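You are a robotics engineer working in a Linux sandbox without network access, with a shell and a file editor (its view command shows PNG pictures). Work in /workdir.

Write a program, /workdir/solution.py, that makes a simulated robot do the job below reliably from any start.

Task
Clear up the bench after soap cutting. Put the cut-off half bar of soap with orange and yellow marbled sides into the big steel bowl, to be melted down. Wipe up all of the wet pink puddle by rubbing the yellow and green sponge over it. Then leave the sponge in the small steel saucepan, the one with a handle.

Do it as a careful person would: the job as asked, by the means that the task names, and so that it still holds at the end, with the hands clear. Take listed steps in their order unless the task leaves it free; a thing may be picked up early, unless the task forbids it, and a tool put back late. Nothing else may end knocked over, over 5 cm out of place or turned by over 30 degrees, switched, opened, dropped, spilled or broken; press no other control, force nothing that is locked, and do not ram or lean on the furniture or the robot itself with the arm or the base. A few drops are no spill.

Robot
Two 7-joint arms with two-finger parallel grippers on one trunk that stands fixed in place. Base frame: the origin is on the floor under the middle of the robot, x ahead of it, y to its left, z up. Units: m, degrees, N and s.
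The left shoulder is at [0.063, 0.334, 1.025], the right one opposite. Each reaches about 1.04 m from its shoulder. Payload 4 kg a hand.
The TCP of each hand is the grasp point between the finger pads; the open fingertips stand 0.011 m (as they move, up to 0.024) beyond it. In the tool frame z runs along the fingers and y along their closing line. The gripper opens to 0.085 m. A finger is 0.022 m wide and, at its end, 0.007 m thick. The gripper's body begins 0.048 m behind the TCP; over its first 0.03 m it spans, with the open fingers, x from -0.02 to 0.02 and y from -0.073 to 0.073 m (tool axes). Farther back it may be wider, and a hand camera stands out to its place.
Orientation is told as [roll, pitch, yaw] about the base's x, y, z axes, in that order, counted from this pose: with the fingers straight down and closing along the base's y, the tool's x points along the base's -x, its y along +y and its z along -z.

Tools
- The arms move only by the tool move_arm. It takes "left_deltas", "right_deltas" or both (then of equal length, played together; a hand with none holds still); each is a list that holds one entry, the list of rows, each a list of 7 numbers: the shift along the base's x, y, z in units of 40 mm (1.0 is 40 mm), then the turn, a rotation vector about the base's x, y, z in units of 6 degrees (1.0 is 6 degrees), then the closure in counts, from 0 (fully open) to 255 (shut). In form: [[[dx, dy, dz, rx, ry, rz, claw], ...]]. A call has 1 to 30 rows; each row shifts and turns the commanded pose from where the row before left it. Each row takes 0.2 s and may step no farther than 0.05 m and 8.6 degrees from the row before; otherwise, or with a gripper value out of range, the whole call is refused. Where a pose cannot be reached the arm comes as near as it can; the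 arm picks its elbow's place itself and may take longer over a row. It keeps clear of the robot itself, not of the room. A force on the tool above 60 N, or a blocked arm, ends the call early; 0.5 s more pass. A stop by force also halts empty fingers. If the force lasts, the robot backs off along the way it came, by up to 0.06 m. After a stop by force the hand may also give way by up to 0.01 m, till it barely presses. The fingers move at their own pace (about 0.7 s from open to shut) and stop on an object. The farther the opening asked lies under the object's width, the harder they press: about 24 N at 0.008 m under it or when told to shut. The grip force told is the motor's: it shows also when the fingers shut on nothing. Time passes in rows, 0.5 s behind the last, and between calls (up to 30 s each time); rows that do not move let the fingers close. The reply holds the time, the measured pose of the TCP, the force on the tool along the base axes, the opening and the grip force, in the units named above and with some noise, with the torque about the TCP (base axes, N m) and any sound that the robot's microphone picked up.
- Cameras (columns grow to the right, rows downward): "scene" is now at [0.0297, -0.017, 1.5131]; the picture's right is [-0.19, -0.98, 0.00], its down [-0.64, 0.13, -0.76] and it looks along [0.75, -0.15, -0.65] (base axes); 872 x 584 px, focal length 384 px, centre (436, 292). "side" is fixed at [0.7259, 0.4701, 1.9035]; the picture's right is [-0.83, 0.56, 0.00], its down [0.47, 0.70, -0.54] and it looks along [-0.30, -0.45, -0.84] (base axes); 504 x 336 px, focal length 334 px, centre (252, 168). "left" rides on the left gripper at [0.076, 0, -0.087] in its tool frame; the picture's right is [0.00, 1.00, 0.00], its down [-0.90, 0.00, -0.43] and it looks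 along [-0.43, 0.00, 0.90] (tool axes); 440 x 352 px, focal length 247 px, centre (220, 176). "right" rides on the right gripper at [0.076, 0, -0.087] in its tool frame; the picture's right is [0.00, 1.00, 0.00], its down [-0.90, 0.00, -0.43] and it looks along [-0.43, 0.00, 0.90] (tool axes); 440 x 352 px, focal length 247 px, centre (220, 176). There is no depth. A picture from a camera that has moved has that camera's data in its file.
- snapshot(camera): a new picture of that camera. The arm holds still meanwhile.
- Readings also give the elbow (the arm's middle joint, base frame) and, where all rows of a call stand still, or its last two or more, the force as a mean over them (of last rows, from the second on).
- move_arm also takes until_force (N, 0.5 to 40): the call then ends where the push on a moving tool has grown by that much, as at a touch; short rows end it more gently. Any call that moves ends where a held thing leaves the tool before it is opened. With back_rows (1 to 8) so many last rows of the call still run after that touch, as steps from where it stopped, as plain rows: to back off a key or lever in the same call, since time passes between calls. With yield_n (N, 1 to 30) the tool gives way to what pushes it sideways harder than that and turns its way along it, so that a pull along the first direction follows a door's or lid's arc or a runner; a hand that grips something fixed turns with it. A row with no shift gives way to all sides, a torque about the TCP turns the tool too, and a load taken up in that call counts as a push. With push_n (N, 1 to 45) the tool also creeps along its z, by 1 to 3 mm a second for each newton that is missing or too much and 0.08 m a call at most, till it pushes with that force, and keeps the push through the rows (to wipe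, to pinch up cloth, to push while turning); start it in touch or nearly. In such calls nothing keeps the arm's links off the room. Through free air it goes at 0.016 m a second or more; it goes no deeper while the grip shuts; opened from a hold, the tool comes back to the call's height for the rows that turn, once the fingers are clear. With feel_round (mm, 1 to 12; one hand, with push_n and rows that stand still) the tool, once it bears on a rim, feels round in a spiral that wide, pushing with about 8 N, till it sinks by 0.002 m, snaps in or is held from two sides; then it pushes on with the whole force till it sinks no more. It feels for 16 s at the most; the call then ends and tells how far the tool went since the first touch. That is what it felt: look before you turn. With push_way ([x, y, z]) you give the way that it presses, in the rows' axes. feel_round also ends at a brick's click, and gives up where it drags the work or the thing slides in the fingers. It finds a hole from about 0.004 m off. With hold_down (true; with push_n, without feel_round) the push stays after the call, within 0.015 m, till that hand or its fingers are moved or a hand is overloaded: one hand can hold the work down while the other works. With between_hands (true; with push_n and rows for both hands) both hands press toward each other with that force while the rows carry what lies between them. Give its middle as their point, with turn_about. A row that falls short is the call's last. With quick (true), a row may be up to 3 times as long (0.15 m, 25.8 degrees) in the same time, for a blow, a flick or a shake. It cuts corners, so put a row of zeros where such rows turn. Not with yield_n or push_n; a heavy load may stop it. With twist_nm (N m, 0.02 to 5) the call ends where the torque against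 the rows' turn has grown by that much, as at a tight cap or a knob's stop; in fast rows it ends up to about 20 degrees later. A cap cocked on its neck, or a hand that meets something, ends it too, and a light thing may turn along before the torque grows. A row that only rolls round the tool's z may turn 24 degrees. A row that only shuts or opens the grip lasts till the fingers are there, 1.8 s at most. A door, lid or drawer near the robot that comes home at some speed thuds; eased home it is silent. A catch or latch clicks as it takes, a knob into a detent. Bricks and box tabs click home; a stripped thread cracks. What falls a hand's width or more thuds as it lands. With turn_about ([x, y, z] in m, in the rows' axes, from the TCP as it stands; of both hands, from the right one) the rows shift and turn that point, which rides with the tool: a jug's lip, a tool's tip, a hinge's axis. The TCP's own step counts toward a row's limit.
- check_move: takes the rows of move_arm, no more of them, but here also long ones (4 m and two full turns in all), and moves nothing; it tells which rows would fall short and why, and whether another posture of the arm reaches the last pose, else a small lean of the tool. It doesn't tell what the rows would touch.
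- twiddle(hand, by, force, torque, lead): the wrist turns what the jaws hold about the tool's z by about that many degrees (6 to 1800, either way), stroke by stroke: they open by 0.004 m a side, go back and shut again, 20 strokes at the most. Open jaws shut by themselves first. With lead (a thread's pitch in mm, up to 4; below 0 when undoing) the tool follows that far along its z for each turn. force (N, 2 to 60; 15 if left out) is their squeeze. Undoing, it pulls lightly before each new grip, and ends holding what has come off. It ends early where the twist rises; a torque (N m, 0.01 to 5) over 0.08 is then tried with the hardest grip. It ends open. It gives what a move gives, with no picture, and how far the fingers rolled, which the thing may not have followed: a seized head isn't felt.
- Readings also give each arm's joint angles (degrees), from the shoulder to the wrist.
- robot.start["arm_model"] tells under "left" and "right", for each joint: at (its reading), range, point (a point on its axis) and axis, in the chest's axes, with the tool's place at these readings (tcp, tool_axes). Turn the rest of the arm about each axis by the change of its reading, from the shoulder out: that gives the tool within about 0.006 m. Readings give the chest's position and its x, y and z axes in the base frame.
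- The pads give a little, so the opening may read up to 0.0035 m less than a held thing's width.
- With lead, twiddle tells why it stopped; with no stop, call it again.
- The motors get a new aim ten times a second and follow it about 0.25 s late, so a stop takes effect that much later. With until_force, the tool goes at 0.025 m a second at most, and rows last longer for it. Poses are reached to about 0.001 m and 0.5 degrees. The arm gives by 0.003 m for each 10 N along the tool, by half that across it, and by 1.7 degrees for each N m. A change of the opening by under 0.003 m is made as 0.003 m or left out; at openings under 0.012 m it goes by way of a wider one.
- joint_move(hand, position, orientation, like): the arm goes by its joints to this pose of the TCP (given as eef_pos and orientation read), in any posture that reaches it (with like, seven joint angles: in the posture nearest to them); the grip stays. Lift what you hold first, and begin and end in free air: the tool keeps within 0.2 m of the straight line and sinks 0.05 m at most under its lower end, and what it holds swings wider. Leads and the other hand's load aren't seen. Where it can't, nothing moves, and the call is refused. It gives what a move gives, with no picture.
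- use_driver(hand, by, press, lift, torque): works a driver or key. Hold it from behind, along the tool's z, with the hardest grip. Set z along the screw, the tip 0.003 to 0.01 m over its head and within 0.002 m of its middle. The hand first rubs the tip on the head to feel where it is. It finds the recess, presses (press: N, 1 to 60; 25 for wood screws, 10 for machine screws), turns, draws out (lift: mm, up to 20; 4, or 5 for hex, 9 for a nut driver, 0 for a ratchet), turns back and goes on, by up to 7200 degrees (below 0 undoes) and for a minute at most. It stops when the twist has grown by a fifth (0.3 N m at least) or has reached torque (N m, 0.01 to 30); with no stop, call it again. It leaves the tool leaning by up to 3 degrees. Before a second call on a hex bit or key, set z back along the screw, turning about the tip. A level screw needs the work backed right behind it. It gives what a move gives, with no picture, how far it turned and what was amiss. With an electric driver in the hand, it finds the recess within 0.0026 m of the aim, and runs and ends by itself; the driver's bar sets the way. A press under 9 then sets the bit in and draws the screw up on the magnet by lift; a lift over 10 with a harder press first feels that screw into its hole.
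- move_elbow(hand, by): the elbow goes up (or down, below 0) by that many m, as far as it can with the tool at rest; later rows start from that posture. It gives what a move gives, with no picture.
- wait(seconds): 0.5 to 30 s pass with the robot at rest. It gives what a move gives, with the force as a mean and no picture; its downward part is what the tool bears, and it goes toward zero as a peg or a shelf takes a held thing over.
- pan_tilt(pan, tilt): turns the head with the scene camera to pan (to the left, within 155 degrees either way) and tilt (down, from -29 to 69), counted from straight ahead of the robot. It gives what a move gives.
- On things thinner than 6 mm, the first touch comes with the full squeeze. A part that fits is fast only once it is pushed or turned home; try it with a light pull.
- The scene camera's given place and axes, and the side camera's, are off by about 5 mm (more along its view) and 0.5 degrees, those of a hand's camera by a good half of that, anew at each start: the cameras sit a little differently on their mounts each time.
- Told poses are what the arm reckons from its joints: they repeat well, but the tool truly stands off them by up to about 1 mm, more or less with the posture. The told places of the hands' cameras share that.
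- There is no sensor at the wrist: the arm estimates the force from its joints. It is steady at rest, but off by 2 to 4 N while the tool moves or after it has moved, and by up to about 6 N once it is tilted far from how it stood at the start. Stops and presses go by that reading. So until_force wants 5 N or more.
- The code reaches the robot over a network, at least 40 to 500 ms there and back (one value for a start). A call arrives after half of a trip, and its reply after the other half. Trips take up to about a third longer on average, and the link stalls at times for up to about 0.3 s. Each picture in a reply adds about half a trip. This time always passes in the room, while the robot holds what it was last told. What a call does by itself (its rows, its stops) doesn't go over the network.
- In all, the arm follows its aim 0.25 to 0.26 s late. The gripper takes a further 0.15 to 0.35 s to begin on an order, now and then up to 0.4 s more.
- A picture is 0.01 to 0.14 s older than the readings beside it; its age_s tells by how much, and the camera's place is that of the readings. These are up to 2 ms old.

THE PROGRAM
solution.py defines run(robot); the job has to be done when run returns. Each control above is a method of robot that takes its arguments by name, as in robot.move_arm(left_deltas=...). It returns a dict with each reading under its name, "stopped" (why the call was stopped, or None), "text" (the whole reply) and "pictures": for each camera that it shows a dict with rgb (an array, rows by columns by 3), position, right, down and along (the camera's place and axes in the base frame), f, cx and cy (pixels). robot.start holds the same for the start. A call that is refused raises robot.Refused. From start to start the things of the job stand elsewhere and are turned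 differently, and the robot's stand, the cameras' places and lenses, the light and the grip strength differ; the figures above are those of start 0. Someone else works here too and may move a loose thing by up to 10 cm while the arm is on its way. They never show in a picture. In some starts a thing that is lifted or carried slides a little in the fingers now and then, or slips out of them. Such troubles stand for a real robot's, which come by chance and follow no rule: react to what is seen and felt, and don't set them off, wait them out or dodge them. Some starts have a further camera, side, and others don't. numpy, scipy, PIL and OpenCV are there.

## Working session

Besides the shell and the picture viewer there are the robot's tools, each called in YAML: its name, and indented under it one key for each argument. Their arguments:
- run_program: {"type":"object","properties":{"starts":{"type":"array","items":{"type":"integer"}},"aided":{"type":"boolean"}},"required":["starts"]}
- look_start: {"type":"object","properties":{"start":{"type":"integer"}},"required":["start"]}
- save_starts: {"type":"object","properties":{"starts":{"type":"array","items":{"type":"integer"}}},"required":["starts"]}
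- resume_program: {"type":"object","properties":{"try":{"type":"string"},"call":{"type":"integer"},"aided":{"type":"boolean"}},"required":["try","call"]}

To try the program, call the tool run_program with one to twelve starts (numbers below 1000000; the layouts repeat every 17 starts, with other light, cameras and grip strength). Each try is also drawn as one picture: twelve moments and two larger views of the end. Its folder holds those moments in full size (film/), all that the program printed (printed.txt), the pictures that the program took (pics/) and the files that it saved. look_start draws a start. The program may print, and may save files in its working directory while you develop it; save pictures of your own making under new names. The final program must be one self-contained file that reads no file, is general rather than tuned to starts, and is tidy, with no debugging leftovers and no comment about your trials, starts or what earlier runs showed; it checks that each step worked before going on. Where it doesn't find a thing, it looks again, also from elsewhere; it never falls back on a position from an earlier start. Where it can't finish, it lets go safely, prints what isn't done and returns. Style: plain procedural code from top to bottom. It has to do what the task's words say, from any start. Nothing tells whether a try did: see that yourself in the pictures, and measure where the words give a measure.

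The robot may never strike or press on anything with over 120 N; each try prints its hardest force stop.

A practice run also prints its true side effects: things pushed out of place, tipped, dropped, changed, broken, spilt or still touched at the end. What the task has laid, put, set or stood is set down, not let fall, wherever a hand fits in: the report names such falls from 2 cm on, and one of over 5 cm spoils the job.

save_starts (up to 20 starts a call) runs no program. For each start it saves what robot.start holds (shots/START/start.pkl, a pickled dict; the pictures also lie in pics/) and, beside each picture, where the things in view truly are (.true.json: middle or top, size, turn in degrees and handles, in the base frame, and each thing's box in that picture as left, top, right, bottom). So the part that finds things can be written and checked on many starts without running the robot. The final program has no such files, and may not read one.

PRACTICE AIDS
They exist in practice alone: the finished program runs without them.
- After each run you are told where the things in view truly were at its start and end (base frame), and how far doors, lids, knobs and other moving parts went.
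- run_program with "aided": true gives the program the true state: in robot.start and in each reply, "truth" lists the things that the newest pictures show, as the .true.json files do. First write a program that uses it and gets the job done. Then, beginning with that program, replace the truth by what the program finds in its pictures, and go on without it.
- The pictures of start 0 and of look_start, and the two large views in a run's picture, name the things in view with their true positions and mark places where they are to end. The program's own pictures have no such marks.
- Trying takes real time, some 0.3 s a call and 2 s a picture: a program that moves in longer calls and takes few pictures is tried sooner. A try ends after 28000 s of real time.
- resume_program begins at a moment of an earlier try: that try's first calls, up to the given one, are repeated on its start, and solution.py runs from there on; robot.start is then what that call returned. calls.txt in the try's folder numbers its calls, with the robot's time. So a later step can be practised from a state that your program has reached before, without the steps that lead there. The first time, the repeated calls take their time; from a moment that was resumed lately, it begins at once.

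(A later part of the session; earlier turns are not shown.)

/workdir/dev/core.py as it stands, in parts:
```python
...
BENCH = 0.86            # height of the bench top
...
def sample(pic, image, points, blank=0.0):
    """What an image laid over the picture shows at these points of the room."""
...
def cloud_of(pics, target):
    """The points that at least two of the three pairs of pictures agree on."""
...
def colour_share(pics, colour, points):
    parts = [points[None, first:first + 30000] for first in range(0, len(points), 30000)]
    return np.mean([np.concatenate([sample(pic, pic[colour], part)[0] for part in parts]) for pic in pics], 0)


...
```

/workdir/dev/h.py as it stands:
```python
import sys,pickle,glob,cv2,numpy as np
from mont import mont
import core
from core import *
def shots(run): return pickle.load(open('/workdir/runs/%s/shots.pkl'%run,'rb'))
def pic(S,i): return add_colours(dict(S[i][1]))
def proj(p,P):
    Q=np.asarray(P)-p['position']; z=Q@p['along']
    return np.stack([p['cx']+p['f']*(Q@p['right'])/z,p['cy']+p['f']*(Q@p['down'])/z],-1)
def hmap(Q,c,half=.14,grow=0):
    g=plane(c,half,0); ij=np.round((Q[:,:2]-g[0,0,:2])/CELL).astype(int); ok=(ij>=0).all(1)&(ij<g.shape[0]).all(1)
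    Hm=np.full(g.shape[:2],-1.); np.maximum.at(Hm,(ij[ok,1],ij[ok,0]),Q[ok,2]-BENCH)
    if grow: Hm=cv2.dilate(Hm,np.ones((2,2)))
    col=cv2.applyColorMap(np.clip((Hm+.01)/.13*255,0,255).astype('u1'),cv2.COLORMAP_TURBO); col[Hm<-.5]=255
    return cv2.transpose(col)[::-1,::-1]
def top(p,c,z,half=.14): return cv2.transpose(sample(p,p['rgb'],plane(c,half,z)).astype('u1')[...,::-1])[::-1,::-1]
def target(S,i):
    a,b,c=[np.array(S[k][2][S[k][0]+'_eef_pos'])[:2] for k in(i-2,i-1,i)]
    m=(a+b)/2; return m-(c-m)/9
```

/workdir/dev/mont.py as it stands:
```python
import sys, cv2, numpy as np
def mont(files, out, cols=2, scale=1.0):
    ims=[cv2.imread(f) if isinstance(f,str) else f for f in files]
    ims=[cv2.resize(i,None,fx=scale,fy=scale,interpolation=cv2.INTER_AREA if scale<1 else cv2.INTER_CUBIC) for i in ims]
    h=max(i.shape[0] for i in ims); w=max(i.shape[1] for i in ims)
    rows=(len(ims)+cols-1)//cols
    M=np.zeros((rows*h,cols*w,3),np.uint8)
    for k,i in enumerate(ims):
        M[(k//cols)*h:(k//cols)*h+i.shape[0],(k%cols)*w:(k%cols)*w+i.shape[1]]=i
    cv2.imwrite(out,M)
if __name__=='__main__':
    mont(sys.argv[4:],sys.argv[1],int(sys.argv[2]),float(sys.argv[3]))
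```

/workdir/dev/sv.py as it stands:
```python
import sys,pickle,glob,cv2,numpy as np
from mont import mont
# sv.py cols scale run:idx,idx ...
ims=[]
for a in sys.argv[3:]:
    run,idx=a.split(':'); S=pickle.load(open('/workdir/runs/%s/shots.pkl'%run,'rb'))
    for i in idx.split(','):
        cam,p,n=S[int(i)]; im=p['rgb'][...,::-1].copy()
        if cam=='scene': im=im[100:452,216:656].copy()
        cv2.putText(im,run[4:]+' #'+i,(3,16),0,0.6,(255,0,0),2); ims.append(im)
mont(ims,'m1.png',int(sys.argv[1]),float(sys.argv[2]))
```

resume_program:
  try: "018_start8"
  call: 50

```text
start 8: the program ran to its end; ended at 313 s after 140 calls; force stops 0; side effects: none; picture: runs/027_start8/film.png
truly, at the start (base frame, m): marbled soap half bar middle [0.487, 0.435, 0.879], turned 85.0 degrees; steel mixing bowl middle [0.62, 0.09, 0.922], turned -90.0 degrees; sponge middle [0.518, -0.215, 0.876]; milk pan middle [0.553, -0.628, 0.909], turned -158.0 degrees; tar soap bar middle [0.54, 0.267, 0.9], turned -90.0 degrees; tar soap bar middle [0.536, 0.261, 0.873], turned -90.0 degrees
truly, at the end (base frame, m): marbled soap half bar middle [0.617, 0.101, 0.875], turned 92.0 degrees; steel mixing bowl middle [0.618, 0.096, 0.922], turned -92.0 degrees; sponge middle [0.623, -0.605, 0.881]; milk pan middle [0.553, -0.628, 0.909], turned -158.0 degrees; plain soap bar middle [0.579, 0.423, 0.929], turned -90.0 degrees; clay soap bar middle [0.558, 0.564, 0.893], turned -90.0 degrees; plain soap bar middle [0.577, 0.441, 0.9], turned -90.0 degrees; clay soap bar middle [0.58, 0.564, 0.893], turned -90.0 degrees; rose soap bar middle [0.602, 0.565, 0.893], turned -90.0 degrees; plain soap bar middle [0.577, 0.442, 0.873], turned -90.0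 degrees; rose soap bar middle [0.622, 0.564, 0.892], turned -90.0 degrees; sage soap bar middle [0.645, 0.46, 0.893], turned -90.0 degrees; rose soap bar middle [0.645, 0.564, 0.892], turned -90.0 degrees; tar soap bar middle [0.54, 0.267, 0.9], turned -90.0 degrees; sage soap bar middle [0.669, 0.459, 0.893], turned -90.0 degrees; charcoal soap bar middle [0.629, 0.349, 0.893], turned -90.0 degrees
truly, parts that move: press ram slides from 0 (shut) to 38 (open) mm: -0 at the start, -0 to -0 on the way, -0 at the end; press lever turns from 0 (shut) to 90 (open) degrees: -0 at the start, -0 to -0 on the way, -0 at the end; kitchen scale tare button slides from 0 (shut) to 2 (open) mm: -0 at the start, -0 to -0 on the way, -0 at the end; pink pigment pump slides from 0 (shut) to 13 (open) mm: -0 at the start, -0 to -0 on the way, -0 at the end
Not done: the soap is not in the bowl.
```

```bash
cd /workdir; python3 dev/ev.py '027_*' | cut -c1-330; grep -nE "measure|plan_grasp|best_block|put_in|pick\[|offset_in" runs/027_start8/out.txt | head -24 | cut -c1-150; n=$(grep -n "put_in" runs/027_start8/out.txt | head -1 | cut -d: -f1); sed -n "$((n-14)),$((n))p" runs/027_start8/out.txt | cut -c1-150
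```

```text
027_start8 G#4(r6 o0 l[-6 0]) h-11 t954 put NOBLOCK#10 NOBLOCK#16 G#32(r45 o0 l[0 0]) t899 t900 dry h0 h0 t905 put IN
12:  95.2 #4 best_block[[0.546 0.323]] -> {centre=[0.576 0.320] yaw=65 length=0.049 width=0.033 top=0.947}
13:  95.2 #4 measure[[0.546 0.323]] -> {centre=[0.571 0.309] yaw=256 length=0.021 width=0.039 top=0.948}
15:  95.2 #4 plan_grasp[] -> {room=0.006 spot=[0.570 0.309 0.950] yaw=436 tilt=[-6 0] opening=0.055 offset=0.000}
27: 108.3 #6 pick[] -> {room=0.006 spot=[0.570 0.309 0.950] yaw=436 tilt=[-6 0] opening=0.055 offset=0.000}
31: 111.7 #7 offset_in_hand[] -> -0.011
37: 124.9 #7 put_in[] -> True
45: 132.0 #10 best_block[[0.614 0.101]] -> None
46: 132.0 #10 measure[[0.614 0.101]] -> None
57: 151.8 #16 best_block[[0.858 0.318]] -> None
58: 151.8 #16 measure[[0.858 0.318]] -> None
99: 225.0 #32 best_block[[0.504 -0.216]] -> {centre=[0.518 -0.213] yaw=64 length=0.088 width=0.060 top=0.893}
100: 225.0 #32 measure[[0.504 -0.216]] -> {centre=[0.518 -0.213] yaw=64 length=0.090 width=0.060 top=0.892}
101: 225.0 #32 plan_grasp[] -> {room=0.045 spot=[0.518 -0.213 0.894] yaw=244 tilt=[0 0] opening=0.085 offset=0.000}
113: 240.8 #34 pick[] -> {room=0.045 spot=[0.518 -0.213 0.894] yaw=244 tilt=[0 0] opening=0.085 offset=0.000}
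138: 285.1 #37 offset_in_hand[] -> 0.000
141: 289.0 #38 offset_in_hand[] -> 0.000
149: 302.6 #39 put_in[] -> True
157: 309.6 #42 best_block[[0.626 -0.606]] -> {centre=[0.625 -0.605] yaw=43 length=0.089 width=0.058 top=0.898}
158: 309.6 #42 measure[[0.626 -0.606]] -> {centre=[0.625 -0.605] yaw=43 length=0.090 width=0.058 top=0.892}
 103.5 #6 still_there[] -> True
 105.6 #6 grip[0.000] -> None at [0.569 0.309 0.951] [-6. -0. 76.] F[-1. -1.  2.] w0.037 f40 
 107.3 #6 move[[0.562 0.311 1.025] 436 [-6 0]] -> True at [0.562 0.312 1.024] [-6.  0. 76.] F[-1. -0.  0.] w0.037 f40 
 108.3 #6 move[[0.562 0.312 1.060]] -> True at [0.562 0.311 1.060] [-0.  0. 76.] F[-1. -1. -0.] w0.037 f39 
 108.3 #6 pick[] -> {room=0.006 spot=[0.570 0.309 0.950] yaw=436 tilt=[-6 0] opening=0.055 offset=0.000}
 109.5 #6 move[[0.562 0.311 1.090]] -> True at [0.562 0.311 1.090] [ 0.  0. 76.] F[-1. -1.  0.] w0.037 f39 
 111.7 #6 move[[0.612 0.086 1.090] 86.153] -> True at [0.612 0.086 1.089] [ 0. -0. 86.] F[-1. -1. -1.] w0.037 f39 
 111.7 #7 peaks[] -> [[0.601 [0.613 0.089]]]
 111.7 #7 offset_in_hand[] -> -0.011
 113.1 #7 move[[0.614 0.100 1.070] 86.400 [0 0.000]] -> True at [0.614 0.101 1.070] [-0.  0. 86.] F[ 0. -0. -0.] w0.037 f38 
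 114.3 #7 move[[0.614 0.100 1.094] 86.400 [0 0.000]] -> True at [0.614 0.100 1.095] [-0.  0. 86.] F[-1. -1.  0.] w0.037 f40 
 121.1 #7 move[[0.614 0.100 0.935] 86.400 [0 0.000] 0.008] -> False at [0.614 0.099 0.954] [ 0. -0. 86.] F[-1. -1.  1.] w0.037 f40 stopped in row 19 (
 122.6 #7 grip[0.063] -> None at [0.614 0.100 0.954] [ 0. -0. 86.] F[-0. -1. -0.] w0.063 f0 
 124.9 #7 move[[0.614 0.100 1.060] 86.400] -> True at [0.614 0.101 1.060] [ 0.  0. 86.] F[-0. -2. -0.] w0.063 f0 
 124.9 #7 put_in[] -> True
```

```bash
cd /workdir/dev; python3 sv.py 4 0.75 027_start8:7,8,9,10 026_start16:20,21,22 025_start4015:43; cat > fb.py <<'E'
from h import *
np.set_printoptions(suppress=True,linewidth=150,precision=2)
for run,i,c in (('027_start8',10,(.617,.101)),('026_start16',22,(.619,.133)),('018_start3',30,(.564,.082)),('017_start2',17,(.568,.088)),('017_start4',30,(.561,.137))):
    S=shots(run); p=[pic(S,k) for k in(i-2,i-1,i)]; t=target(S,i); cl=cloud_of(p,t)
    near=cl[(np.abs(cl[:,:2]-c)<[.015,.035]).all(1)]
    T=sample(p[0],p[0]['tone'],near[None])[0]
    print(run,len(near),np.percentile(near[:,2]-BENCH,[10,50,90]).round(3).tolist(),np.percentile(T,[10,50,90],axis=0).T.round(2).tolist(),[int((colour_share(p,k,near)>.55).sum()) for k in('soap','marbled')])
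E
python3 fb.py
```

```text
027_start8 4764 [0.027, 0.028, 0.03] [[0.02, 0.08, 0.11], [0.14, 0.4, 0.55], [-0.5, -0.36, -0.26]] [3, 298]Traceback (most recent call last):
  File "/workdir/dev/fb.py", line 4, in <module>
    S=shots(run); p=[pic(S,k) for k in(i-2,i-1,i)]; t=target(S,i); cl=cloud_of(p,t)
                                                      ~~~~~~^^^^^
  File "/workdir/dev/h.py", line 18, in target
    a,b,c=[np.array(S[k][2][S[k][0]+'_eef_pos'])[:2] for k in(i-2,i-1,i)]
                    ~~~~~~~^^^^^^^^^^^^^^^^^^^^
KeyError: 'scene_eef_pos'
```

View /workdir/dev/m1.png

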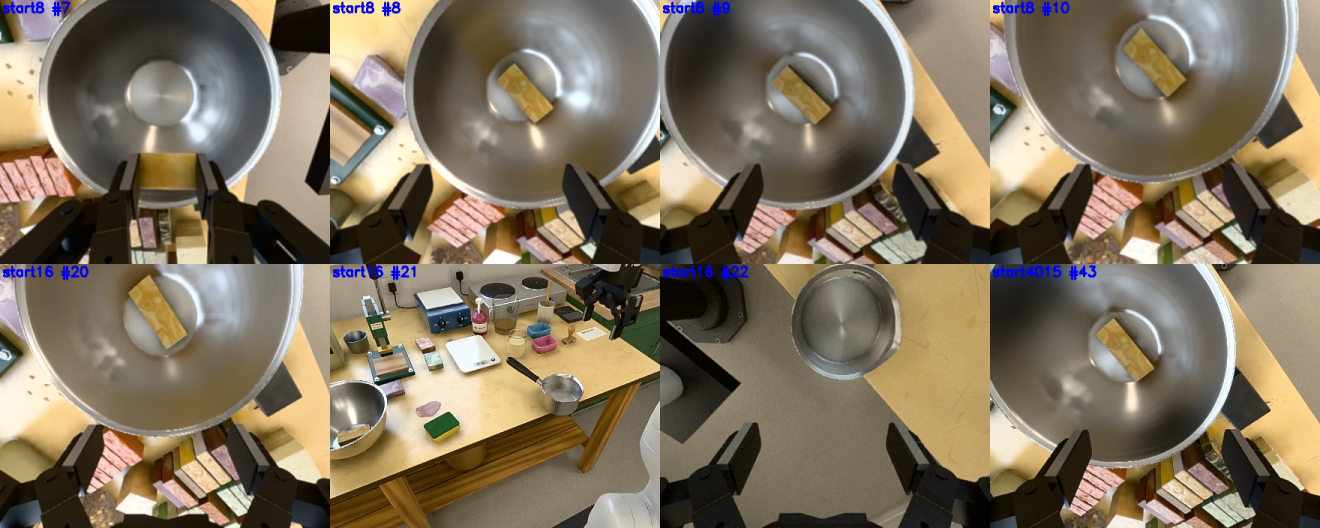

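```bash
cd /workdir/dev && wc -l core.py && sed -n 1,330p core.py
```

```text
971 core.py
"""Clear up the bench: soap into the bowl, wipe up the puddle, sponge into the saucepan.

Things are spotted from the head, by colour or by their rim, and then measured from close above with a hand's camera.
Every step is checked by sight or by feel, and is done again from a new look if it has not worked.
"""
import cv2
import numpy as np
from scipy import ndimage
from scipy.spatial import cKDTree
from scipy.spatial.transform import Rotation

BENCH = 0.86            # height of the bench top
HOVER = BENCH + 0.2     # height of the TCP on its way, above every rim
REACH = 0.8             # farthest work, level distance from a shoulder
CELL = 0.002            # cell of the maps seen from above
ZONE = (np.array([0.6, 0.0]), np.array([0.3, 0.85]))    # middle and half size of the area searched
SIDE = {'left': 1, 'right': -1}
OPEN = 0.085
ATTEMPTS = 15

# sides: the two across the length; colours: its colour class, then a looser one; skin: the colour of one face;
# play: opening to spare; squeeze: share of the width asked of the grip; offset: farthest grip from the middle;
# bulge: how far an end swells out in the grip
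SOAP = dict(name='soap', length=0.092, sides=(0.021, 0.039), colours=('soap', 'marbled'), skin='orange',
            play=0.016, squeeze=0.0, offset=0.036, bulge=0.0)
SPONGE = dict(name='sponge', length=0.09, sides=(0.06, 0.032), colours=('sponge',), skin='green',
              play=0.026, squeeze=0.65, offset=0.012, bulge=0.006)
# wide, close: the least score of a vessel in a picture from the head and from a hand above it
BOWL = dict(name='bowl', radius=0.125, height=0.124, wide=0.5, close=0.35)
PAN = dict(name='saucepan', radius=0.0675, height=0.072, wide=0.85, close=0.46)

now = {}        # the newest readings
claw = {}       # the closure asked of each hand
places = {}     # where things were last seen


# ---------------------------------------------------------------- moving

def unit(angle):
    return np.array([np.cos(np.radians(angle)), np.sin(np.radians(angle))])


def note(reply):
    now.update(reply)
    return reply


def shoulder(hand):
    return np.array([0.06, SIDE[hand] * 0.33])


def nearer_hand(*spots):
    return min(SIDE, key=lambda hand: max(np.linalg.norm(spot - shoulder(hand)) for spot in spots))


def twist_of(hand, spot, yaw):
    """How far the wrist is wound at this yaw; it can go from 0 to 360 degrees, and no further."""
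    out = spot[:2] - shoulder(hand)
    return SIDE[hand] * (yaw - np.degrees(np.arctan2(out[1], out[0]))) % 360


def yaw_of(hand, spot, twist):
    out = spot[:2] - shoulder(hand)
    return SIDE[hand] * twist + np.degrees(np.arctan2(out[1], out[0]))


def attitude(hand, spot, yaw, tilt=(0, 0)):
    """Fingers down at this yaw and tilt, leaning outward only as much as the arm needs to get there."""
    out = spot[:2] - shoulder(hand)
    distance = np.linalg.norm(out)
    upper_arm, forearm, tool = 0.421, 0.314, 0.309
    for lean in np.radians(np.arange(0, 46, 0.5)):
        ahead, up = distance - tool * np.sin(lean), spot[2] + tool * np.cos(lean) - 1.025
        span = np.hypot(ahead, up)
        bend = np.arccos(np.clip((span ** 2 + forearm ** 2 - upper_arm ** 2) / (2 * span * forearm), -1, 1))
        if span < 0.715 and np.degrees(np.arctan2(up, ahead) - bend - lean) < 22:
            break
    outward = Rotation.from_rotvec(lean * np.array([out[1], -out[0], 0]) / distance)
    return outward * Rotation.from_euler('z', yaw, degrees=True) * Rotation.from_rotvec([*tilt, 0], degrees=True)


def pose(hand):
    turn = Rotation.from_euler('xyz', now[hand + '_orientation'], degrees=True)
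    quaternion = turn.as_quat()
    return np.array(now[hand + '_eef_pos']), turn, np.degrees(2 * np.arctan2(quaternion[2], quaternion[3]))


def play(robot, hand, steps, **options):
    """Plays steps of shift (m) and turn (degrees); tells whether they ran to their end."""
    rows = [[float(v) for v in np.divide(step, [0.04] * 3 + [6] * 3)] + [claw[hand]] for step in steps]
    for first in range(0, len(rows), 30):
        try:
            note(robot.move_arm(**{hand + '_deltas': [rows[first:first + 30]]}, **options))
        except robot.Refused:
            return False
        if now['stopped']:
            return False
    return True


def move(robot, hand, goal, yaw=None, tilt=(0, 0), step=0.04, **options):
    """A straight move of the TCP; tells whether it ran to its end."""
    goal = np.array([*goal[:2], max(goal[2], BENCH + 0.012)])
    start, turn, start_yaw = pose(hand)
    twists = twist_of(hand, start, start_yaw), twist_of(hand, goal, start_yaw if yaw is None else yaw)
    tilts = (attitude(hand, start, start_yaw).inv() * turn).as_rotvec(degrees=True)[:2], tilt
    count = int(np.ceil(max(np.linalg.norm(goal - start) / step, abs(twists[1] - twists[0]) / 8, 1)))
    while True:
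        way = zip(*(np.linspace(*ends, count + 1) for ends in ((start, goal), twists, tilts)))
        path = [attitude(hand, spot, yaw_of(hand, spot, twist), lean) for spot, twist, lean in way]
        turns = [(after * before.inv()).as_rotvec(degrees=True) for before, after in zip(path, path[1:])]
        if np.linalg.norm(turns, axis=1).max() < 8.4:
            return play(robot, hand, [[*(goal - start) / count, *turn] for turn in turns], **options)
        count += 1


def rise(robot, hand, height=HOVER):
    spot = pose(hand)[0]
    return spot[2] > height - 0.005 or move(robot, hand, [*spot[:2], height], step=0.025)


def travel(robot, hand, spot, yaw, height=HOVER):
    return rise(robot, hand, height) and move(robot, hand, [*spot, height], yaw, step=0.035)


def touch_down(robot, hand, spot, yaw, tilt=(0, 0), step=0.008):
    """Lowers the hand until it bears on something, due at this spot; an early stop may be noise and is felt again."""
    last = np.inf
    while not move(robot, hand, spot - [0, 0, 0.02], yaw, tilt, step, until_force=5):
        height = pose(hand)[0][2]
        if height < spot[2] + 0.009 or height > last - 0.003 or not holding(hand):
            return True
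        last = height
    return False


def grip(robot, hand, width):
    claw[hand] = int(np.clip(round((1 - width / OPEN) * 255), 0, 255))
    play(robot, hand, [[0] * 6])


def holding(hand):
    return claw[hand] > 0 and now[hand + '_width'] > 0.012 and now[hand + '_finger_force'] > 1.5


def rest_spot(hand):
    return np.array([0.4, SIDE[hand] * 0.5, BENCH + 0.34])


def unfold(robot, hand):
    """Brings the arm into its working posture, elbow up and wrist free to turn."""
    twist = float(twist_of(hand, rest_spot(hand), SIDE[hand] * 90))
    try:
        note(robot.joint_move(hand=hand, position=rest_spot(hand).tolist(), orientation=[0, 0, SIDE[hand] * 90],
                              like=[twist - 90, 15, 0, 70, 0, 95, 180 - twist]))
    except robot.Refused:
        move(robot, hand, rest_spot(hand), SIDE[hand] * 90)


def park(robot, busy=None):
    """The hands, all but the busy one, go up and aside, out of the head's view."""
    for hand in SIDE:
        if hand != busy and np.linalg.norm(pose(hand)[0] - rest_spot(hand)) > 0.02:
            rise(robot, hand)
            move(robot, hand, rest_spot(hand), SIDE[hand] * 90)


# ---------------------------------------------------------------- pictures

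def plane(centre, half, height):
    x, y = np.meshgrid(*[c + np.arange(-h, h + 1e-6, CELL) for c, h in zip(centre, np.broadcast_to(half, 2))])
    return np.dstack([x, y, np.full_like(x, height)])


def sample(pic, image, points, blank=0.0):
    """What an image laid over the picture shows at these points of the room."""
    rays = points - pic['position']
    depth = np.maximum(rays @ pic['along'], 1e-4)
    col = pic['cx'] - 0.5 + pic['f'] * (rays @ pic['right']) / depth
    row = pic['cy'] - 0.5 + pic['f'] * (rays @ pic['down']) / depth
    return cv2.remap(image.astype('f4'), col.astype('f4'), row.astype('f4'), cv2.INTER_LINEAR, borderValue=(blank,) * 3)


def add_colours(pic):
    """Sorts the pixels by their colour against that of the bench, which takes out light and colour cast."""
    light = np.log(cv2.GaussianBlur(pic['rgb'].astype('f4'), (0, 0), 0.7) + 8)
    tone = np.dstack([light[..., 0] - light[..., 1], light[..., 1] - light[..., 2], light[..., 1]])
    seen = sample(pic, tone, plane((0.65, 0), (0.2, 0.8), BENCH)).reshape(-1, 3)
    wood = seen[((seen > [0.02, 0.2, 4.7]) & (seen < [0.3, 0.6, 6])).all(1)]
    pic['tone'] = tone - (np.median(wood, 0) if len(wood) > 100 else [0.15, 0.38, 5.25])
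    red, yellow, bright = np.moveaxis(pic['tone'], -1, 0)
    lit = bright > -0.9
    pic['orange'] = (red - 0.14 * yellow > 0.11) & (yellow > -0.2) & lit
    pic['gold'] = (red + 0.09 * bright > 0.05) & (yellow > 0.15) & lit & ~pic['orange']
    pic['soap'] = pic['orange'] | pic['gold']
    pic['green'] = (red < -0.45) & (yellow > -0.15)
    pic['sponge'] = pic['green'] | ((yellow + 0.5 * bright > 0.28) & (red < 0.12)) | ((red < -0.15) & (yellow > 0.2))
    pic['pink'] = (red - 0.4 * yellow > 0.1) & (yellow < -0.17) & (yellow > -0.56) & lit
    pic['bench'] = (np.abs(red - 0.25 * yellow) < 0.07) & (np.abs(yellow - 0.05) < 0.38) & (bright > -0.5)
    pic['marbled'] = (pic['soap'] | pic['bench']) & ndimage.binary_dilation(pic['gold'], iterations=10)
    pic['wood'] = pic['bench'] & (np.abs(yellow) < 0.15) & (bright > -0.3)
    pic['bare'] = pic['bench'] | ((np.abs(red + 0.12) < 0.1) & (np.abs(yellow + 0.3) < 0.15) & (bright > -0.1))
    pic['steel'] = (np.abs(red - 0.35 * yellow) < 0.08) & (yellow < -0.1) & (bright > -1.2)
    pic['black'] = (np.abs(red + 0.15) < 0.15) & (yellow < 0) & (bright < -0.55)
    return pic


def look(robot, camera):
    pic = note(robot.snapshot(camera=camera))['pictures'][camera]
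    return add_colours({key: np.asarray(value) for key, value in pic.items()})


def head_look(robot, spot):
    """A picture from the head, turned toward this spot."""
    note(robot.pan_tilt(pan=float(np.degrees(np.arctan2(spot[1], spot[0]))), tilt=48))
    return look(robot, 'scene')


def views(robot, side):
    """Pictures of the whole bench, this side first: from the head, and then from the hands."""
    for y in (0.3 * side, -0.3 * side, 0.0):
        park(robot)
        yield head_look(robot, (0.6, y))
    for hand in sorted(SIDE, key=lambda h: -side * SIDE[h]):
        for y in (0.55, 0.35, 0.15):
            park(robot)
            spot = np.array([0.52, SIDE[hand] * y])
            travel(robot, hand, spot, yaw_of(hand, spot, 30), BENCH + 0.32)
            yield look(robot, hand)


def is_new(spot, tried):
    """Whether a search has yet to try this spot; it then counts as tried."""
    if any(np.linalg.norm(spot - old) < 0.04 for old in tried):
        return False
    tried.append(spot)
    return True


def spread(image, kernel):
    kernel = (kernel / np.abs(kernel).sum()).astype('f4')
    return cv2.filter2D(image.astype('f4'), -1, kernel, borderType=cv2.BORDER_CONSTANT)


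def rectangle(length, width, yaw):
    offsets = plane((0, 0), CELL * np.ceil(np.hypot(length, width) / 2 / CELL + 1), 0)[..., :2]
    outside = np.maximum(np.abs(offsets @ unit(yaw)) - length / 2, np.abs(offsets @ unit(yaw + 90)) - width / 2)
    return np.clip(0.5 - outside / CELL, 0, 1)


def contrast(image, length, width, yaw, margin, weight=1.0):
    """Mean of a map in a rectangle less its mean in a margin round it, for every place of the rectangle."""
    inner, outer = length * width, (length + 2 * margin) * (width + 2 * margin)
    inside = spread(image, rectangle(length, width, yaw))
    whole = spread(image, rectangle(length + 2 * margin, width + 2 * margin, yaw))
    return inside - weight * (whole * outer - inside * inner) / (outer - inner)


def peaks(score, grid, floor, count=4):
    """The best places within reach, as (score, place)."""
    spots = grid[..., :2]
    score = np.where(np.min([np.linalg.norm(spots - shoulder(h), axis=-1) for h in SIDE], 0) < REACH, score, -np.inf)
    found = []
    while len(found) < count and score.max() > floor:
        found.append((score.max(), spots[np.unravel_index(score.argmax(), score.shape)]))
        score[np.linalg.norm(spots - found[-1][1], axis=-1) < 0.07] = -np.inf
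    return found


# ---------------------------------------------------------------- finding things in one picture

def bench_top(pic):
    """Which cells of the search zone lie on the bench."""
    wood = ndimage.binary_opening(sample(pic, pic['wood'], plane(*ZONE, BENCH)) > 0.5, iterations=6)
    top = np.zeros(wood.shape, 'u1')
    if wood.any():
        cv2.fillConvexPoly(top, cv2.convexHull(cv2.findNonZero(wood.astype('u1'))), 1)
    return top > 0


def spot_soap(pic):
    """An orange strip with marbling beside it, or a marbled face."""
    grid = plane(*ZONE, BENCH + 0.02)
    top = ndimage.binary_dilation(bench_top(pic), iterations=12)
    orange, gold = (top * sample(pic, pic[colour], grid) for colour in ('orange', 'gold'))
    best = np.zeros(top.shape)
    for yaw in range(0, 180, 12):
        marbled = spread(gold, rectangle(0.14, 0.07, yaw))
        strip = contrast(orange, 0.088, 0.018, yaw, 0.025, 1.5) * np.clip(0.5 + 12 * marbled, 0, 1)
        face = contrast(orange + gold, 0.09, 0.04, yaw, 0.025, 1.5) * np.clip(8 * marbled, 0, 1)
        best = np.maximum.reduce([best, strip, 0.7 * face])
    return peaks(best, grid, 0.25)


def spot_sponge(pic):
    """A green rectangle, or a yellow one with some green."""
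    grid = plane(*ZONE, BENCH + 0.032)
    top = ndimage.binary_dilation(bench_top(pic), iterations=25)
    colour = top * sample(pic, 0.6 * pic['sponge'] + 0.4 * pic['green'], grid)
    return peaks(np.max([contrast(colour, 0.09, 0.06, yaw, 0.02) for yaw in range(0, 180, 15)], 0), grid, 0.25)


def rim_scores(pic, vessel, centre, half):
    """How much of a vessel's rim shows as an edge, for every place of its middle."""
    radius = vessel['radius']
    grid = plane(centre, np.add(half, radius + 0.01), BENCH + vessel['height'])
    held = ndimage.binary_dilation(ndimage.binary_opening(pic['green'], iterations=18), np.ones((3, 3)), iterations=16)
    tone = sample(pic, np.where(held[..., None], np.nan, pic['tone']), grid, np.nan)
    slope = (cv2.Sobel(tone, -1, 1, 0) + 1j * cv2.Sobel(tone, -1, 0, 1)) / 8
    edges = np.nan_to_num((slope ** 2).sum(-1)) / np.nan_to_num((np.abs(slope) ** 2).sum(-1) + 0.03 ** 2, nan=1)
    offsets = plane((0, 0), CELL * np.ceil(radius / CELL + 5), 0) @ [1, 1j, 0]
    ring = np.exp(-0.5 * ((np.abs(offsets) - radius) / 0.003) ** 2 + 2j * np.angle(offsets))
    score = (spread(edges.real, ring.real) + spread(edges.imag, ring.imag)) * 2 / np.pi
    score /= np.maximum(spread(np.isfinite(slope[..., 0]), np.abs(ring)), 0.6)
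    return np.where((np.abs(grid[..., :2] - centre) <= half).all(-1), score, -1), grid


def find_handle(pic, centre):
    """A thin black bar that stands out from this middle, as (score, direction)."""
    angles = np.arange(0, 360, 2)
    along, across = unit(angles).T[:, None], unit(angles + 90).T[:, None]

    def dark(radii, aside):
        spots = centre + along * np.reshape(radii, (-1, 1)) + across * aside
        return sample(pic, pic['black'], np.dstack([spots, np.full(spots.shape[:2], BENCH + 0.085)])).mean(1)

    bar = np.linspace(0.11, 0.2, 10)
    scores = [dark(bar, s) - dark(bar, s - 0.028) - dark(bar, s + 0.028) - 0.5 * dark([0.25, 0.265], s)
              for s in (-0.01, 0, 0.01)]
    score = ndimage.gaussian_filter1d(np.max(scores, 0), 0.7, mode='wrap')
```

```bash
cd /workdir/dev && sed -n 330,680p core.py
```

```text
    score = ndimage.gaussian_filter1d(np.max(scores, 0), 0.7, mode='wrap')
    return score.max(), angles[score.argmax()]


def spot_vessel(pic, vessel):
    """A rim of the vessel's size; the saucepan's also has steel in it and a handle on it."""
    score, grid = rim_scores(pic, vessel, *ZONE)
    if vessel is BOWL:
        return peaks(score, grid, vessel['wide'])
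    steel = spread(sample(pic, pic['steel'], grid), rectangle(0.08, 0.08, 0))
    hits = [(rim + 0.4 * find_handle(pic, spot)[0], spot) for rim, spot in peaks(score + 0.3 * steel, grid, 0.6, 6)]
    return sorted((hit for hit in hits if hit[0] > vessel['wide']), key=lambda hit: -hit[0])


def note_vessel(pic, vessel, spot):
    places[vessel['name']] = spot
    if vessel is PAN:
        places['handle'] = find_handle(pic, spot)[1]


def follow_vessels(pic):
    """Notes the new place of a vessel that someone has moved."""
    for vessel in (BOWL, PAN):
        last = places.get(vessel['name'])
        if last is not None:
            near = [spot for _, spot in spot_vessel(pic, vessel) if np.linalg.norm(spot - last) < 0.14]
            if near and all(np.linalg.norm(spot - last) > 0.04 for spot in near):
                note_vessel(pic, vessel, near[0])


def pink_patches(pics, centre, half):
    """The pink patches that any of the pictures show, as (area, share of bare bench round it, cells)."""
    grid = plane(centre, half, BENCH)
    pink, bare = (np.max([sample(pic, pic[colour], grid) for pic in pics], 0) for colour in ('pink', 'bare'))
    pink = ndimage.binary_fill_holes(ndimage.binary_closing(pink > 0.5, iterations=2))
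    labels = ndimage.label(ndimage.binary_opening(pink))[0]
    found = []
    for label in 1 + np.flatnonzero(np.bincount(labels.ravel())[1:] > 8):
        distance = ndimage.distance_transform_edt(labels != label) * CELL
        cells = grid[labels == label][:, :2]
        found.append((len(cells) * CELL ** 2, bare[(distance > 0.005) & (distance < 0.015)].mean(), cells))
    return found


def match_top(pic, block, half):
    """Where the top of a measured block shows now, as (score, middle, yaw)."""
    grid = plane(block['centre'], half + 0.07, block['top'])
    votes = sample(pic, pic[block['colour']] - 0.5, grid)
    near = (np.abs(grid[..., :2] - block['centre']) <= half).all(-1)
    yaws = block['yaw'] + np.arange(-15, 16, 3)
    scores = np.where(near, [contrast(votes, block['length'], block['width'], yaw, 0.008) for yaw in yaws], -1)
    best = np.unravel_index(scores.argmax(), scores.shape)
    return scores[best], grid[best[1:]][:2], yaws[best[0]]


# ---------------------------------------------------------------- measuring in depth

def stereo(first, second, target):
    """The points round the target that two pictures from a hand both show; the bench top sets their scale."""
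    eye = first['position']
    base = second['position'] - eye
    across = base / np.linalg.norm(base)
    ahead = across * across[2] - [0, 0, 1]
    axes = np.array([across, np.cross(ahead, across), ahead])
    axes /= np.linalg.norm(axes, axis=1, keepdims=True)
    aim = axes @ ([*target, BENCH + 0.04] - eye)
    focal = 250
    col, row = np.meshgrid(np.arange(-290, 170) / focal, np.arange(-170, 170) / focal)
    rays = (aim / aim[2] + np.dstack([col, row, np.zeros_like(col)])) @ axes
    pair = [sample(pic, pic['rgb'], pic['position'] + rays).round().astype('u1') for pic in (first, second)]
    matcher = cv2.StereoSGBM_create(0, 128, 5, P1=600, P2=2400, disp12MaxDiff=1, preFilterCap=63, uniquenessRatio=10,
                                    speckleWindowSize=100, speckleRange=2, mode=cv2.STEREO_SGBM_MODE_HH)
    shift = matcher.compute(*pair) / 16
    points = eye + rays * (focal * np.linalg.norm(base) / np.maximum(shift, 1))[..., None]
    good = (shift > 1) & (points[..., 2] > BENCH - 0.02)
    for pic in (first, second):
        fingers = (pic['tone'][..., 2] < -0.7) & (np.indices(pic['rgb'].shape[:2])[0] > pic['cy'] + 20)
        good &= sample(pic, ~ndimage.binary_dilation(fingers, iterations=5), points) > 0.99
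    bench = points[good & (points[..., 2] < BENCH + 0.02) & (sample(first, first['wood'], points) > 0.99)]
    scale = (eye[2] - BENCH) / (eye[2] - np.median(bench[:, 2])) if len(bench) > 1000 else 1
    return eye + scale * (points[good] - eye)


def cloud_of(pics, target):
    """The points that at least two of the three pairs of pictures agree on."""
    clouds = [stereo(pics[i], pics[i - 1], target) for i in range(3)]
    agreed = []
    for i, cloud in enumerate(clouds):
        others = cKDTree(np.vstack([clouds[i - 1], clouds[i - 2]]))
        agreed.append(cloud[others.query(cloud, distance_upper_bound=0.002)[0] < 1])
    return np.vstack(agreed)


def colour_share(pics, colour, points):
    parts = [points[None, first:first + 30000] for first in range(0, len(points), 30000)]
    return np.mean([np.concatenate([sample(pic, pic[colour], part)[0] for part in parts]) for pic in pics], 0)


def outline(points):
    """The narrow rectangle that the points fill, seen from above."""
    spans = np.percentile(points[:, :2] @ unit(np.arange(270)), [2, 98], axis=0)
    sizes, middles = spans[1] - spans[0], spans.mean(0)
    yaw = np.argmin(sizes[:180] + 3 * sizes[90:])
    return dict(centre=middles[yaw] * unit(yaw) + middles[yaw + 90] * unit(yaw + 90), yaw=yaw,
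                length=sizes[yaw], width=sizes[yaw + 90], top=np.percentile(points[:, 2], 80), points=points)


def blocks_in(pics, cloud, thing, colour):
    """The raised lumps of this colour that are no larger than the thing, each with the rectangle that it fills."""
    raised = cloud[(cloud[:, 2] > BENCH + 0.009) & (cloud[:, 2] < BENCH + 0.16)]
    chosen = raised[colour_share(pics, colour, raised) > 0.55] if len(raised) else raised
    if not len(chosen):
        return []
    cells = tuple(((chosen - chosen.min(0)) / [0.004, 0.004, 0.006]).astype(int).T)
    filled = np.zeros(np.max(cells, 1) + 1)
    np.add.at(filled, cells, 1)
    labels = ndimage.label(filled > 2, np.ones((3, 3, 3)))[0][cells]
    blocks = []
    for label in 1 + np.flatnonzero(np.bincount(labels)[1:] > 500):
        points = chosen[labels == label]
        plain = colour_share(pics, thing['skin'], points).mean() > 0.6
        blocks.append(dict(outline(points), colour=thing['skin'] if plain else colour, cloud=cloud, pic=pics[0]))
    return [b for b in blocks if b['length'] < 0.11 and 0.012 < b['width'] < np.hypot(*thing['sides']) + 0.006]


def best_block(pics, cloud, thing, spot):
    """The longest lump near the spot; pale marbling looks like the bench, so a looser colour may fill it out."""
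    best = None
    for colour in thing['colours']:
        blocks = blocks_in(pics, cloud, thing, colour)
        if best:
            blocks = [b for b in blocks if np.linalg.norm(b['centre'] - best['centre']) < 0.04]
        best = max(blocks, key=lambda b: b['length'] - 0.1 * np.linalg.norm(b['centre'] - spot), default=best)
        if best is None or best['colour'] == thing['skin']:
            break
    return best


def scan(robot, hand, spot, twist=70):
    """Three pictures from above a spot, and the points that they show."""
    yaw = yaw_of(hand, spot, twist)
    park(robot, hand)
    rise(robot, hand, HOVER + 0.02)
    grip(robot, hand, OPEN)
    pics = []
    for along, across in ((0.005, -0.035), (0.005, 0.035), (0.05, 0)):
        travel(robot, hand, spot + along * unit(yaw) + across * unit(yaw + 90), yaw, HOVER + 0.02)
        pics.append(look(robot, hand))
    return pics, cloud_of(pics, spot)


def as_lying(thing, block):
    """The block with the thing's own measures, if it shows at full length."""
    if block['length'] < 0.075:
        return None
    height = max(thing['sides'], key=lambda side: abs(side - block['width']))
    error = block['top'] - BENCH - height
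    if abs(error) < 0.008:
        block = dict(block, top=BENCH + height, points=block['points'] - [0, 0, error])
    return dict(block, length=thing['length'], height=height)


def as_standing(thing, block):
    """The top end of a thing that has fallen on its end, as a block to be gripped across its broad side."""
    heights = block['points'][:, 2]
    end = outline(block['points'][heights > np.percentile(heights, 97) - 0.015])
    narrow, broad = sorted(thing['sides'])
    errors = end['length'] - broad, end['width'] - narrow, end['top'] - BENCH - thing['length']
    if thing['name'] not in places or np.abs(errors).max() > 0.012 or np.ptp(heights) < 0.04:
        return None
    return dict({**block, **end}, yaw=end['yaw'] + 90, length=narrow, width=broad, height=end['top'] - BENCH)


def measure(robot, hand, thing, spot):
    """The soap or sponge near this spot, or None; what shows only in part gets a look from other sides."""
    for twist in (70, 160, 250):
        seen = best_block(*scan(robot, hand, spot, twist), thing, spot)
        if seen is None:
            return None
        block = as_lying(thing, seen) or as_standing(thing, seen)
        if block and (twist > 70 or np.linalg.norm(block['centre'] - spot) < 0.045):
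            places[thing['name']] = block['centre']
            return dict(block, bulge=thing['bulge'], hand=hand)
        spot = seen['centre']
    return None


def locate(robot, thing, side, goals):
    """Finds the soap or sponge where it was last or where a view suggests, with the hand that suits the goals too."""
    last = places.get(thing['name'])
    block = None if last is None else measure(robot, nearer_hand(last, *goals), thing, last)
    if block:
        return block
    tried = []
    for pic in views(robot, side):
        hits = spot_soap(pic) if thing is SOAP else spot_sponge(pic)
        if last is not None:
            hits = [(score - np.linalg.norm(spot - last), spot) for score, spot in hits
                    if np.linalg.norm(spot - last) < 0.35]
        for _, spot in sorted(hits, key=lambda hit: -hit[0]):
            if is_new(spot, tried):
                block = measure(robot, nearer_hand(spot, *goals), thing, spot)
                if block:
                    return block
    return None


# ---------------------------------------------------------------- room for the hand

def obstacles(cloud, block=None):
    """The highest points of what stands about; steel mirrors too much to be measured, so the vessels are drawn in."""
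    points = cloud[cloud[:, 2] > BENCH + 0.012]
    if block:
        offsets = np.abs((points[:, :2] - block['centre']) @ unit([block['yaw'], block['yaw'] + 90]))
        outside = (offsets > np.array([block['length'], block['width']]) / 2 + 0.014).any(1)
        points = points[outside | (points[:, 2] > block['top'] + 0.008)]
    points = points[np.argsort(-points[:, 2])]
    _, first, count = np.unique(np.round(points / 0.004), axis=0, return_index=True, return_counts=True)
    points = points[first[count > 3]]
    for vessel in (BOWL, PAN):
        if vessel['name'] in places:
            centre, radius = places[vessel['name']], vessel['radius']
            drawn = [[*(centre + r * unit(a)), BENCH + vessel['height']]
                     for r in (radius - 0.006, radius + 0.003) for a in range(0, 360, 2)]
            if vessel is PAN:
                drawn += [[*(centre + r * unit(places['handle'] + a)), BENCH + 0.098]
                          for r in np.arange(0.09, 0.23, 0.005) for a in (-5, 0, 5)]
            points = np.vstack([points[np.linalg.norm(points[:, :2] - centre, axis=1) > radius + 0.005], drawn])
    return points


def tip_length(opening):
    """How far the fingertips stand beyond the TCP."""
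    return np.interp(opening, [0, 0.04, 0.06, 0.074, OPEN], [0.024, 0.023, 0.019, 0.016, 0.011])


def clearance(points, spot, turn, opening, extra=()):
    """The least room between the points and a hand that comes down along its fingers to this pose."""
    tip, gap = tip_length(opening), opening / 2
    # each part: from and to along the hand, from and to across it, and how far behind the TCP it begins
    parts = np.array([(-0.011, 0.011, gap, gap + 0.014, -tip),
                      (-0.016, 0.016, 0, gap + 0.032, 0.044 - tip),
                      (-0.016, 0.016, 0, min(gap + 0.039, 0.075), 0.052 - tip),
                      (-0.02, 0.02, 0, 0.07, 0.065 - tip),
                      (-0.098, 0.056, 0, 0.015, 0.083),
                      (-0.08, 0.04, 0, 0.047, 0.1), *extra])
    along, across, up = turn.inv().apply(points - spot).T[..., None]
    room = np.max([parts[:, 0] - along, along - parts[:, 1], parts[:, 2] - np.abs(across), np.abs(across) - parts[:, 3],
                   parts[:, 4] - up], 0).min(1)
    return np.sort(room)[:4].mean() if len(room) else 1.0


def top_at(block, spot):
    under = block['points'][np.abs((block['points'][:, :2] - spot) @ unit(block['yaw'])) < 0.015]
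    return np.percentile(under[:, 2], 80) if len(under) else block['top']


def plan_grasp(thing, block, care):
    """The most upright and central grasp across the block that leaves the hand room; more care asks for more room."""
    hand = block['hand']
    points = obstacles(block['cloud'], block)
    points = points[np.linalg.norm(points[:, :2] - block['centre'], axis=1) < 0.17]
    opening = min(block['width'] + thing['play'], OPEN)
    tilts = [(roll, pitch) for roll in (0, -6, 6, -12, 12, -18, 18) for pitch in (0, -20, 20)]
    offsets = np.linspace(-1, 1, 9) * min(thing['offset'], block['length'] / 2 - 0.01)
    grasps = []
    for yaw in (block['yaw'], block['yaw'] + 180):
        twist = twist_of(hand, block['centre'], yaw)
        for offset in offsets if 12 < twist < 348 else []:
            spot = block['centre'] - offset * unit(yaw)
            top = top_at(block, spot)
            for tilt in tilts if thing is SOAP else tilts[:3]:
                dips = np.abs(np.sin(np.radians(tilt))) * [opening / 2 + 0.007, 0.011]
                tips = max(top - 0.021, BENCH + 0.005 + dips.sum())
                if tilt[0] == 0 or tips + dips[0] < top - 0.005:
                    turn = attitude(hand, np.array([*spot, top]), yaw, tilt)
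                    back = turn.apply([0, 0, 1])
                    goal = np.array([*spot, tips + 0.01]) + 0.013 * back
                    room = clearance(points, goal, turn, opening)
                    awkward = 5 * offset ** 2 + np.square(tilt) @ [4.5e-5, 1.5e-5] + 1e-5 * abs(twist - 110)
                    merit = min(room, 0.008 * care) + min(room, 0.003) - awkward / care
                    grasps.append(dict(merit=merit, room=room, spot=goal, yaw=yaw, tilt=tilt, back=back,
                                       opening=opening, offset=offset, hang=goal[2] - top + block['height']))
    return max(grasps, key=lambda grasp: grasp['merit'])


def plan_slide(thing, block, points, pic):
    """The shortest free way over the bench to a place where the fingers fit round the block."""
    hand, centre, size = block['hand'], block['centre'], np.array([block['length'], block['width']]) / 2
    axes = unit([block['yaw'], block['yaw'] + 90])
    in_way = points[points[:, 2] > block['top'] - block['height'] + 0.008][:, :2]
    grid = plane(*ZONE, BENCH)[..., :2]
    off_bench = cKDTree(grid[~bench_top(pic)])
    height, opening = BENCH + max(block['height'], 0.026) + 0.002, min(block['width'] + thing['play'], OPEN)

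    def gap(spot):
        return np.sort((np.abs((in_way - spot) @ axes) - size).max(1))[:4].mean()

    slides = []
    for shift in (distance * unit(angle) for distance in (0.02, 0.04, 0.06, 0.08) for angle in range(0, 360, 15)):
        free = all(gap(centre + part * shift) > min(gap(centre), 0.004) - 0.002 for part in (0.25, 0.5, 0.75, 1))
        if free and off_bench.query(centre + shift)[0] > 0.025:
            rooms = []
            for yaw in (block['yaw'], block['yaw'] + 180):
                for offset in (-0.6 * thing['offset'], 0, 0.6 * thing['offset']):
                    spot = np.array([*(centre + shift + offset * unit(yaw)), height])
                    rooms.append(clearance(points, spot, attitude(hand, spot, yaw), opening))
            slides.append((min(max(rooms), 0.008) - 0.1 * np.linalg.norm(shift), shift))
    return max(slides, key=lambda slide: slide[0])[1] if slides else None


# ---------------------------------------------------------------- picking and placing

def slide_clear(robot, thing, block):
    """Presses the shut fingertips on a block that is hemmed in and draws it into the open."""
    hand, centre = block['hand'], block['centre']
    behind = scan(robot, hand, centre, 250)[1]
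    park(robot)
    pic = head_look(robot, centre)
    follow_vessels(pic)
    points = obstacles(np.vstack([block['cloud'], behind]), block)
    shift = plan_slide(thing, block, points, pic)
    if shift is None:
        return
    presses = []
    for offset in (0, -0.012, 0.012):
        tip = np.array([*(centre + offset * unit(block['yaw'])), 0.0])
        tip[2] = top_at(block, tip[:2])
        for twist in range(30, 331, 20):
            for tilt in ((0, 0), (-20, 0), (20, 0), (0, -20), (0, 20)):
                yaw = yaw_of(hand, tip, twist)
                turn = attitude(hand, tip, yaw, tilt)
                back = turn.apply([0, 0, 1])
                spot = tip + tip_length(0) * back
                room = min(clearance(points, spot + [*part * shift, 0], turn, 0) for part in (0, 0.5, 1))
                merit = min(room, 0.004) - 0.2 * abs(offset) - 0.0002 * np.abs(tilt).sum()
                presses.append((merit, spot, yaw, tilt, back))
    _, spot, yaw, tilt, back = max(presses, key=lambda press: press[0])
    above = spot + 0.07 * back
    if not travel(robot, hand, above[:2], yaw, max(HOVER, above[2])):
        return
    grip(robot, hand, 0)
    move(robot, hand, above, yaw, tilt, step=0.025)
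    move(robot, hand, spot - 0.012 * back, yaw, tilt, step=0.006, until_force=5)
    if pose(hand)[0][2] < spot[2] + 0.01:
        count = int(np.ceil(np.linalg.norm(shift) / 0.005))
        play(robot, hand, [[0] * 6] * 2 + [[*shift / count, 0, 0, 0, 0]] * count, push_n=5, push_way=[0, 0, -1])
        places[thing['name']] = centre + shift
    move(robot, hand, pose(hand)[0] + 0.07 * back, yaw, tilt, step=0.02)
```

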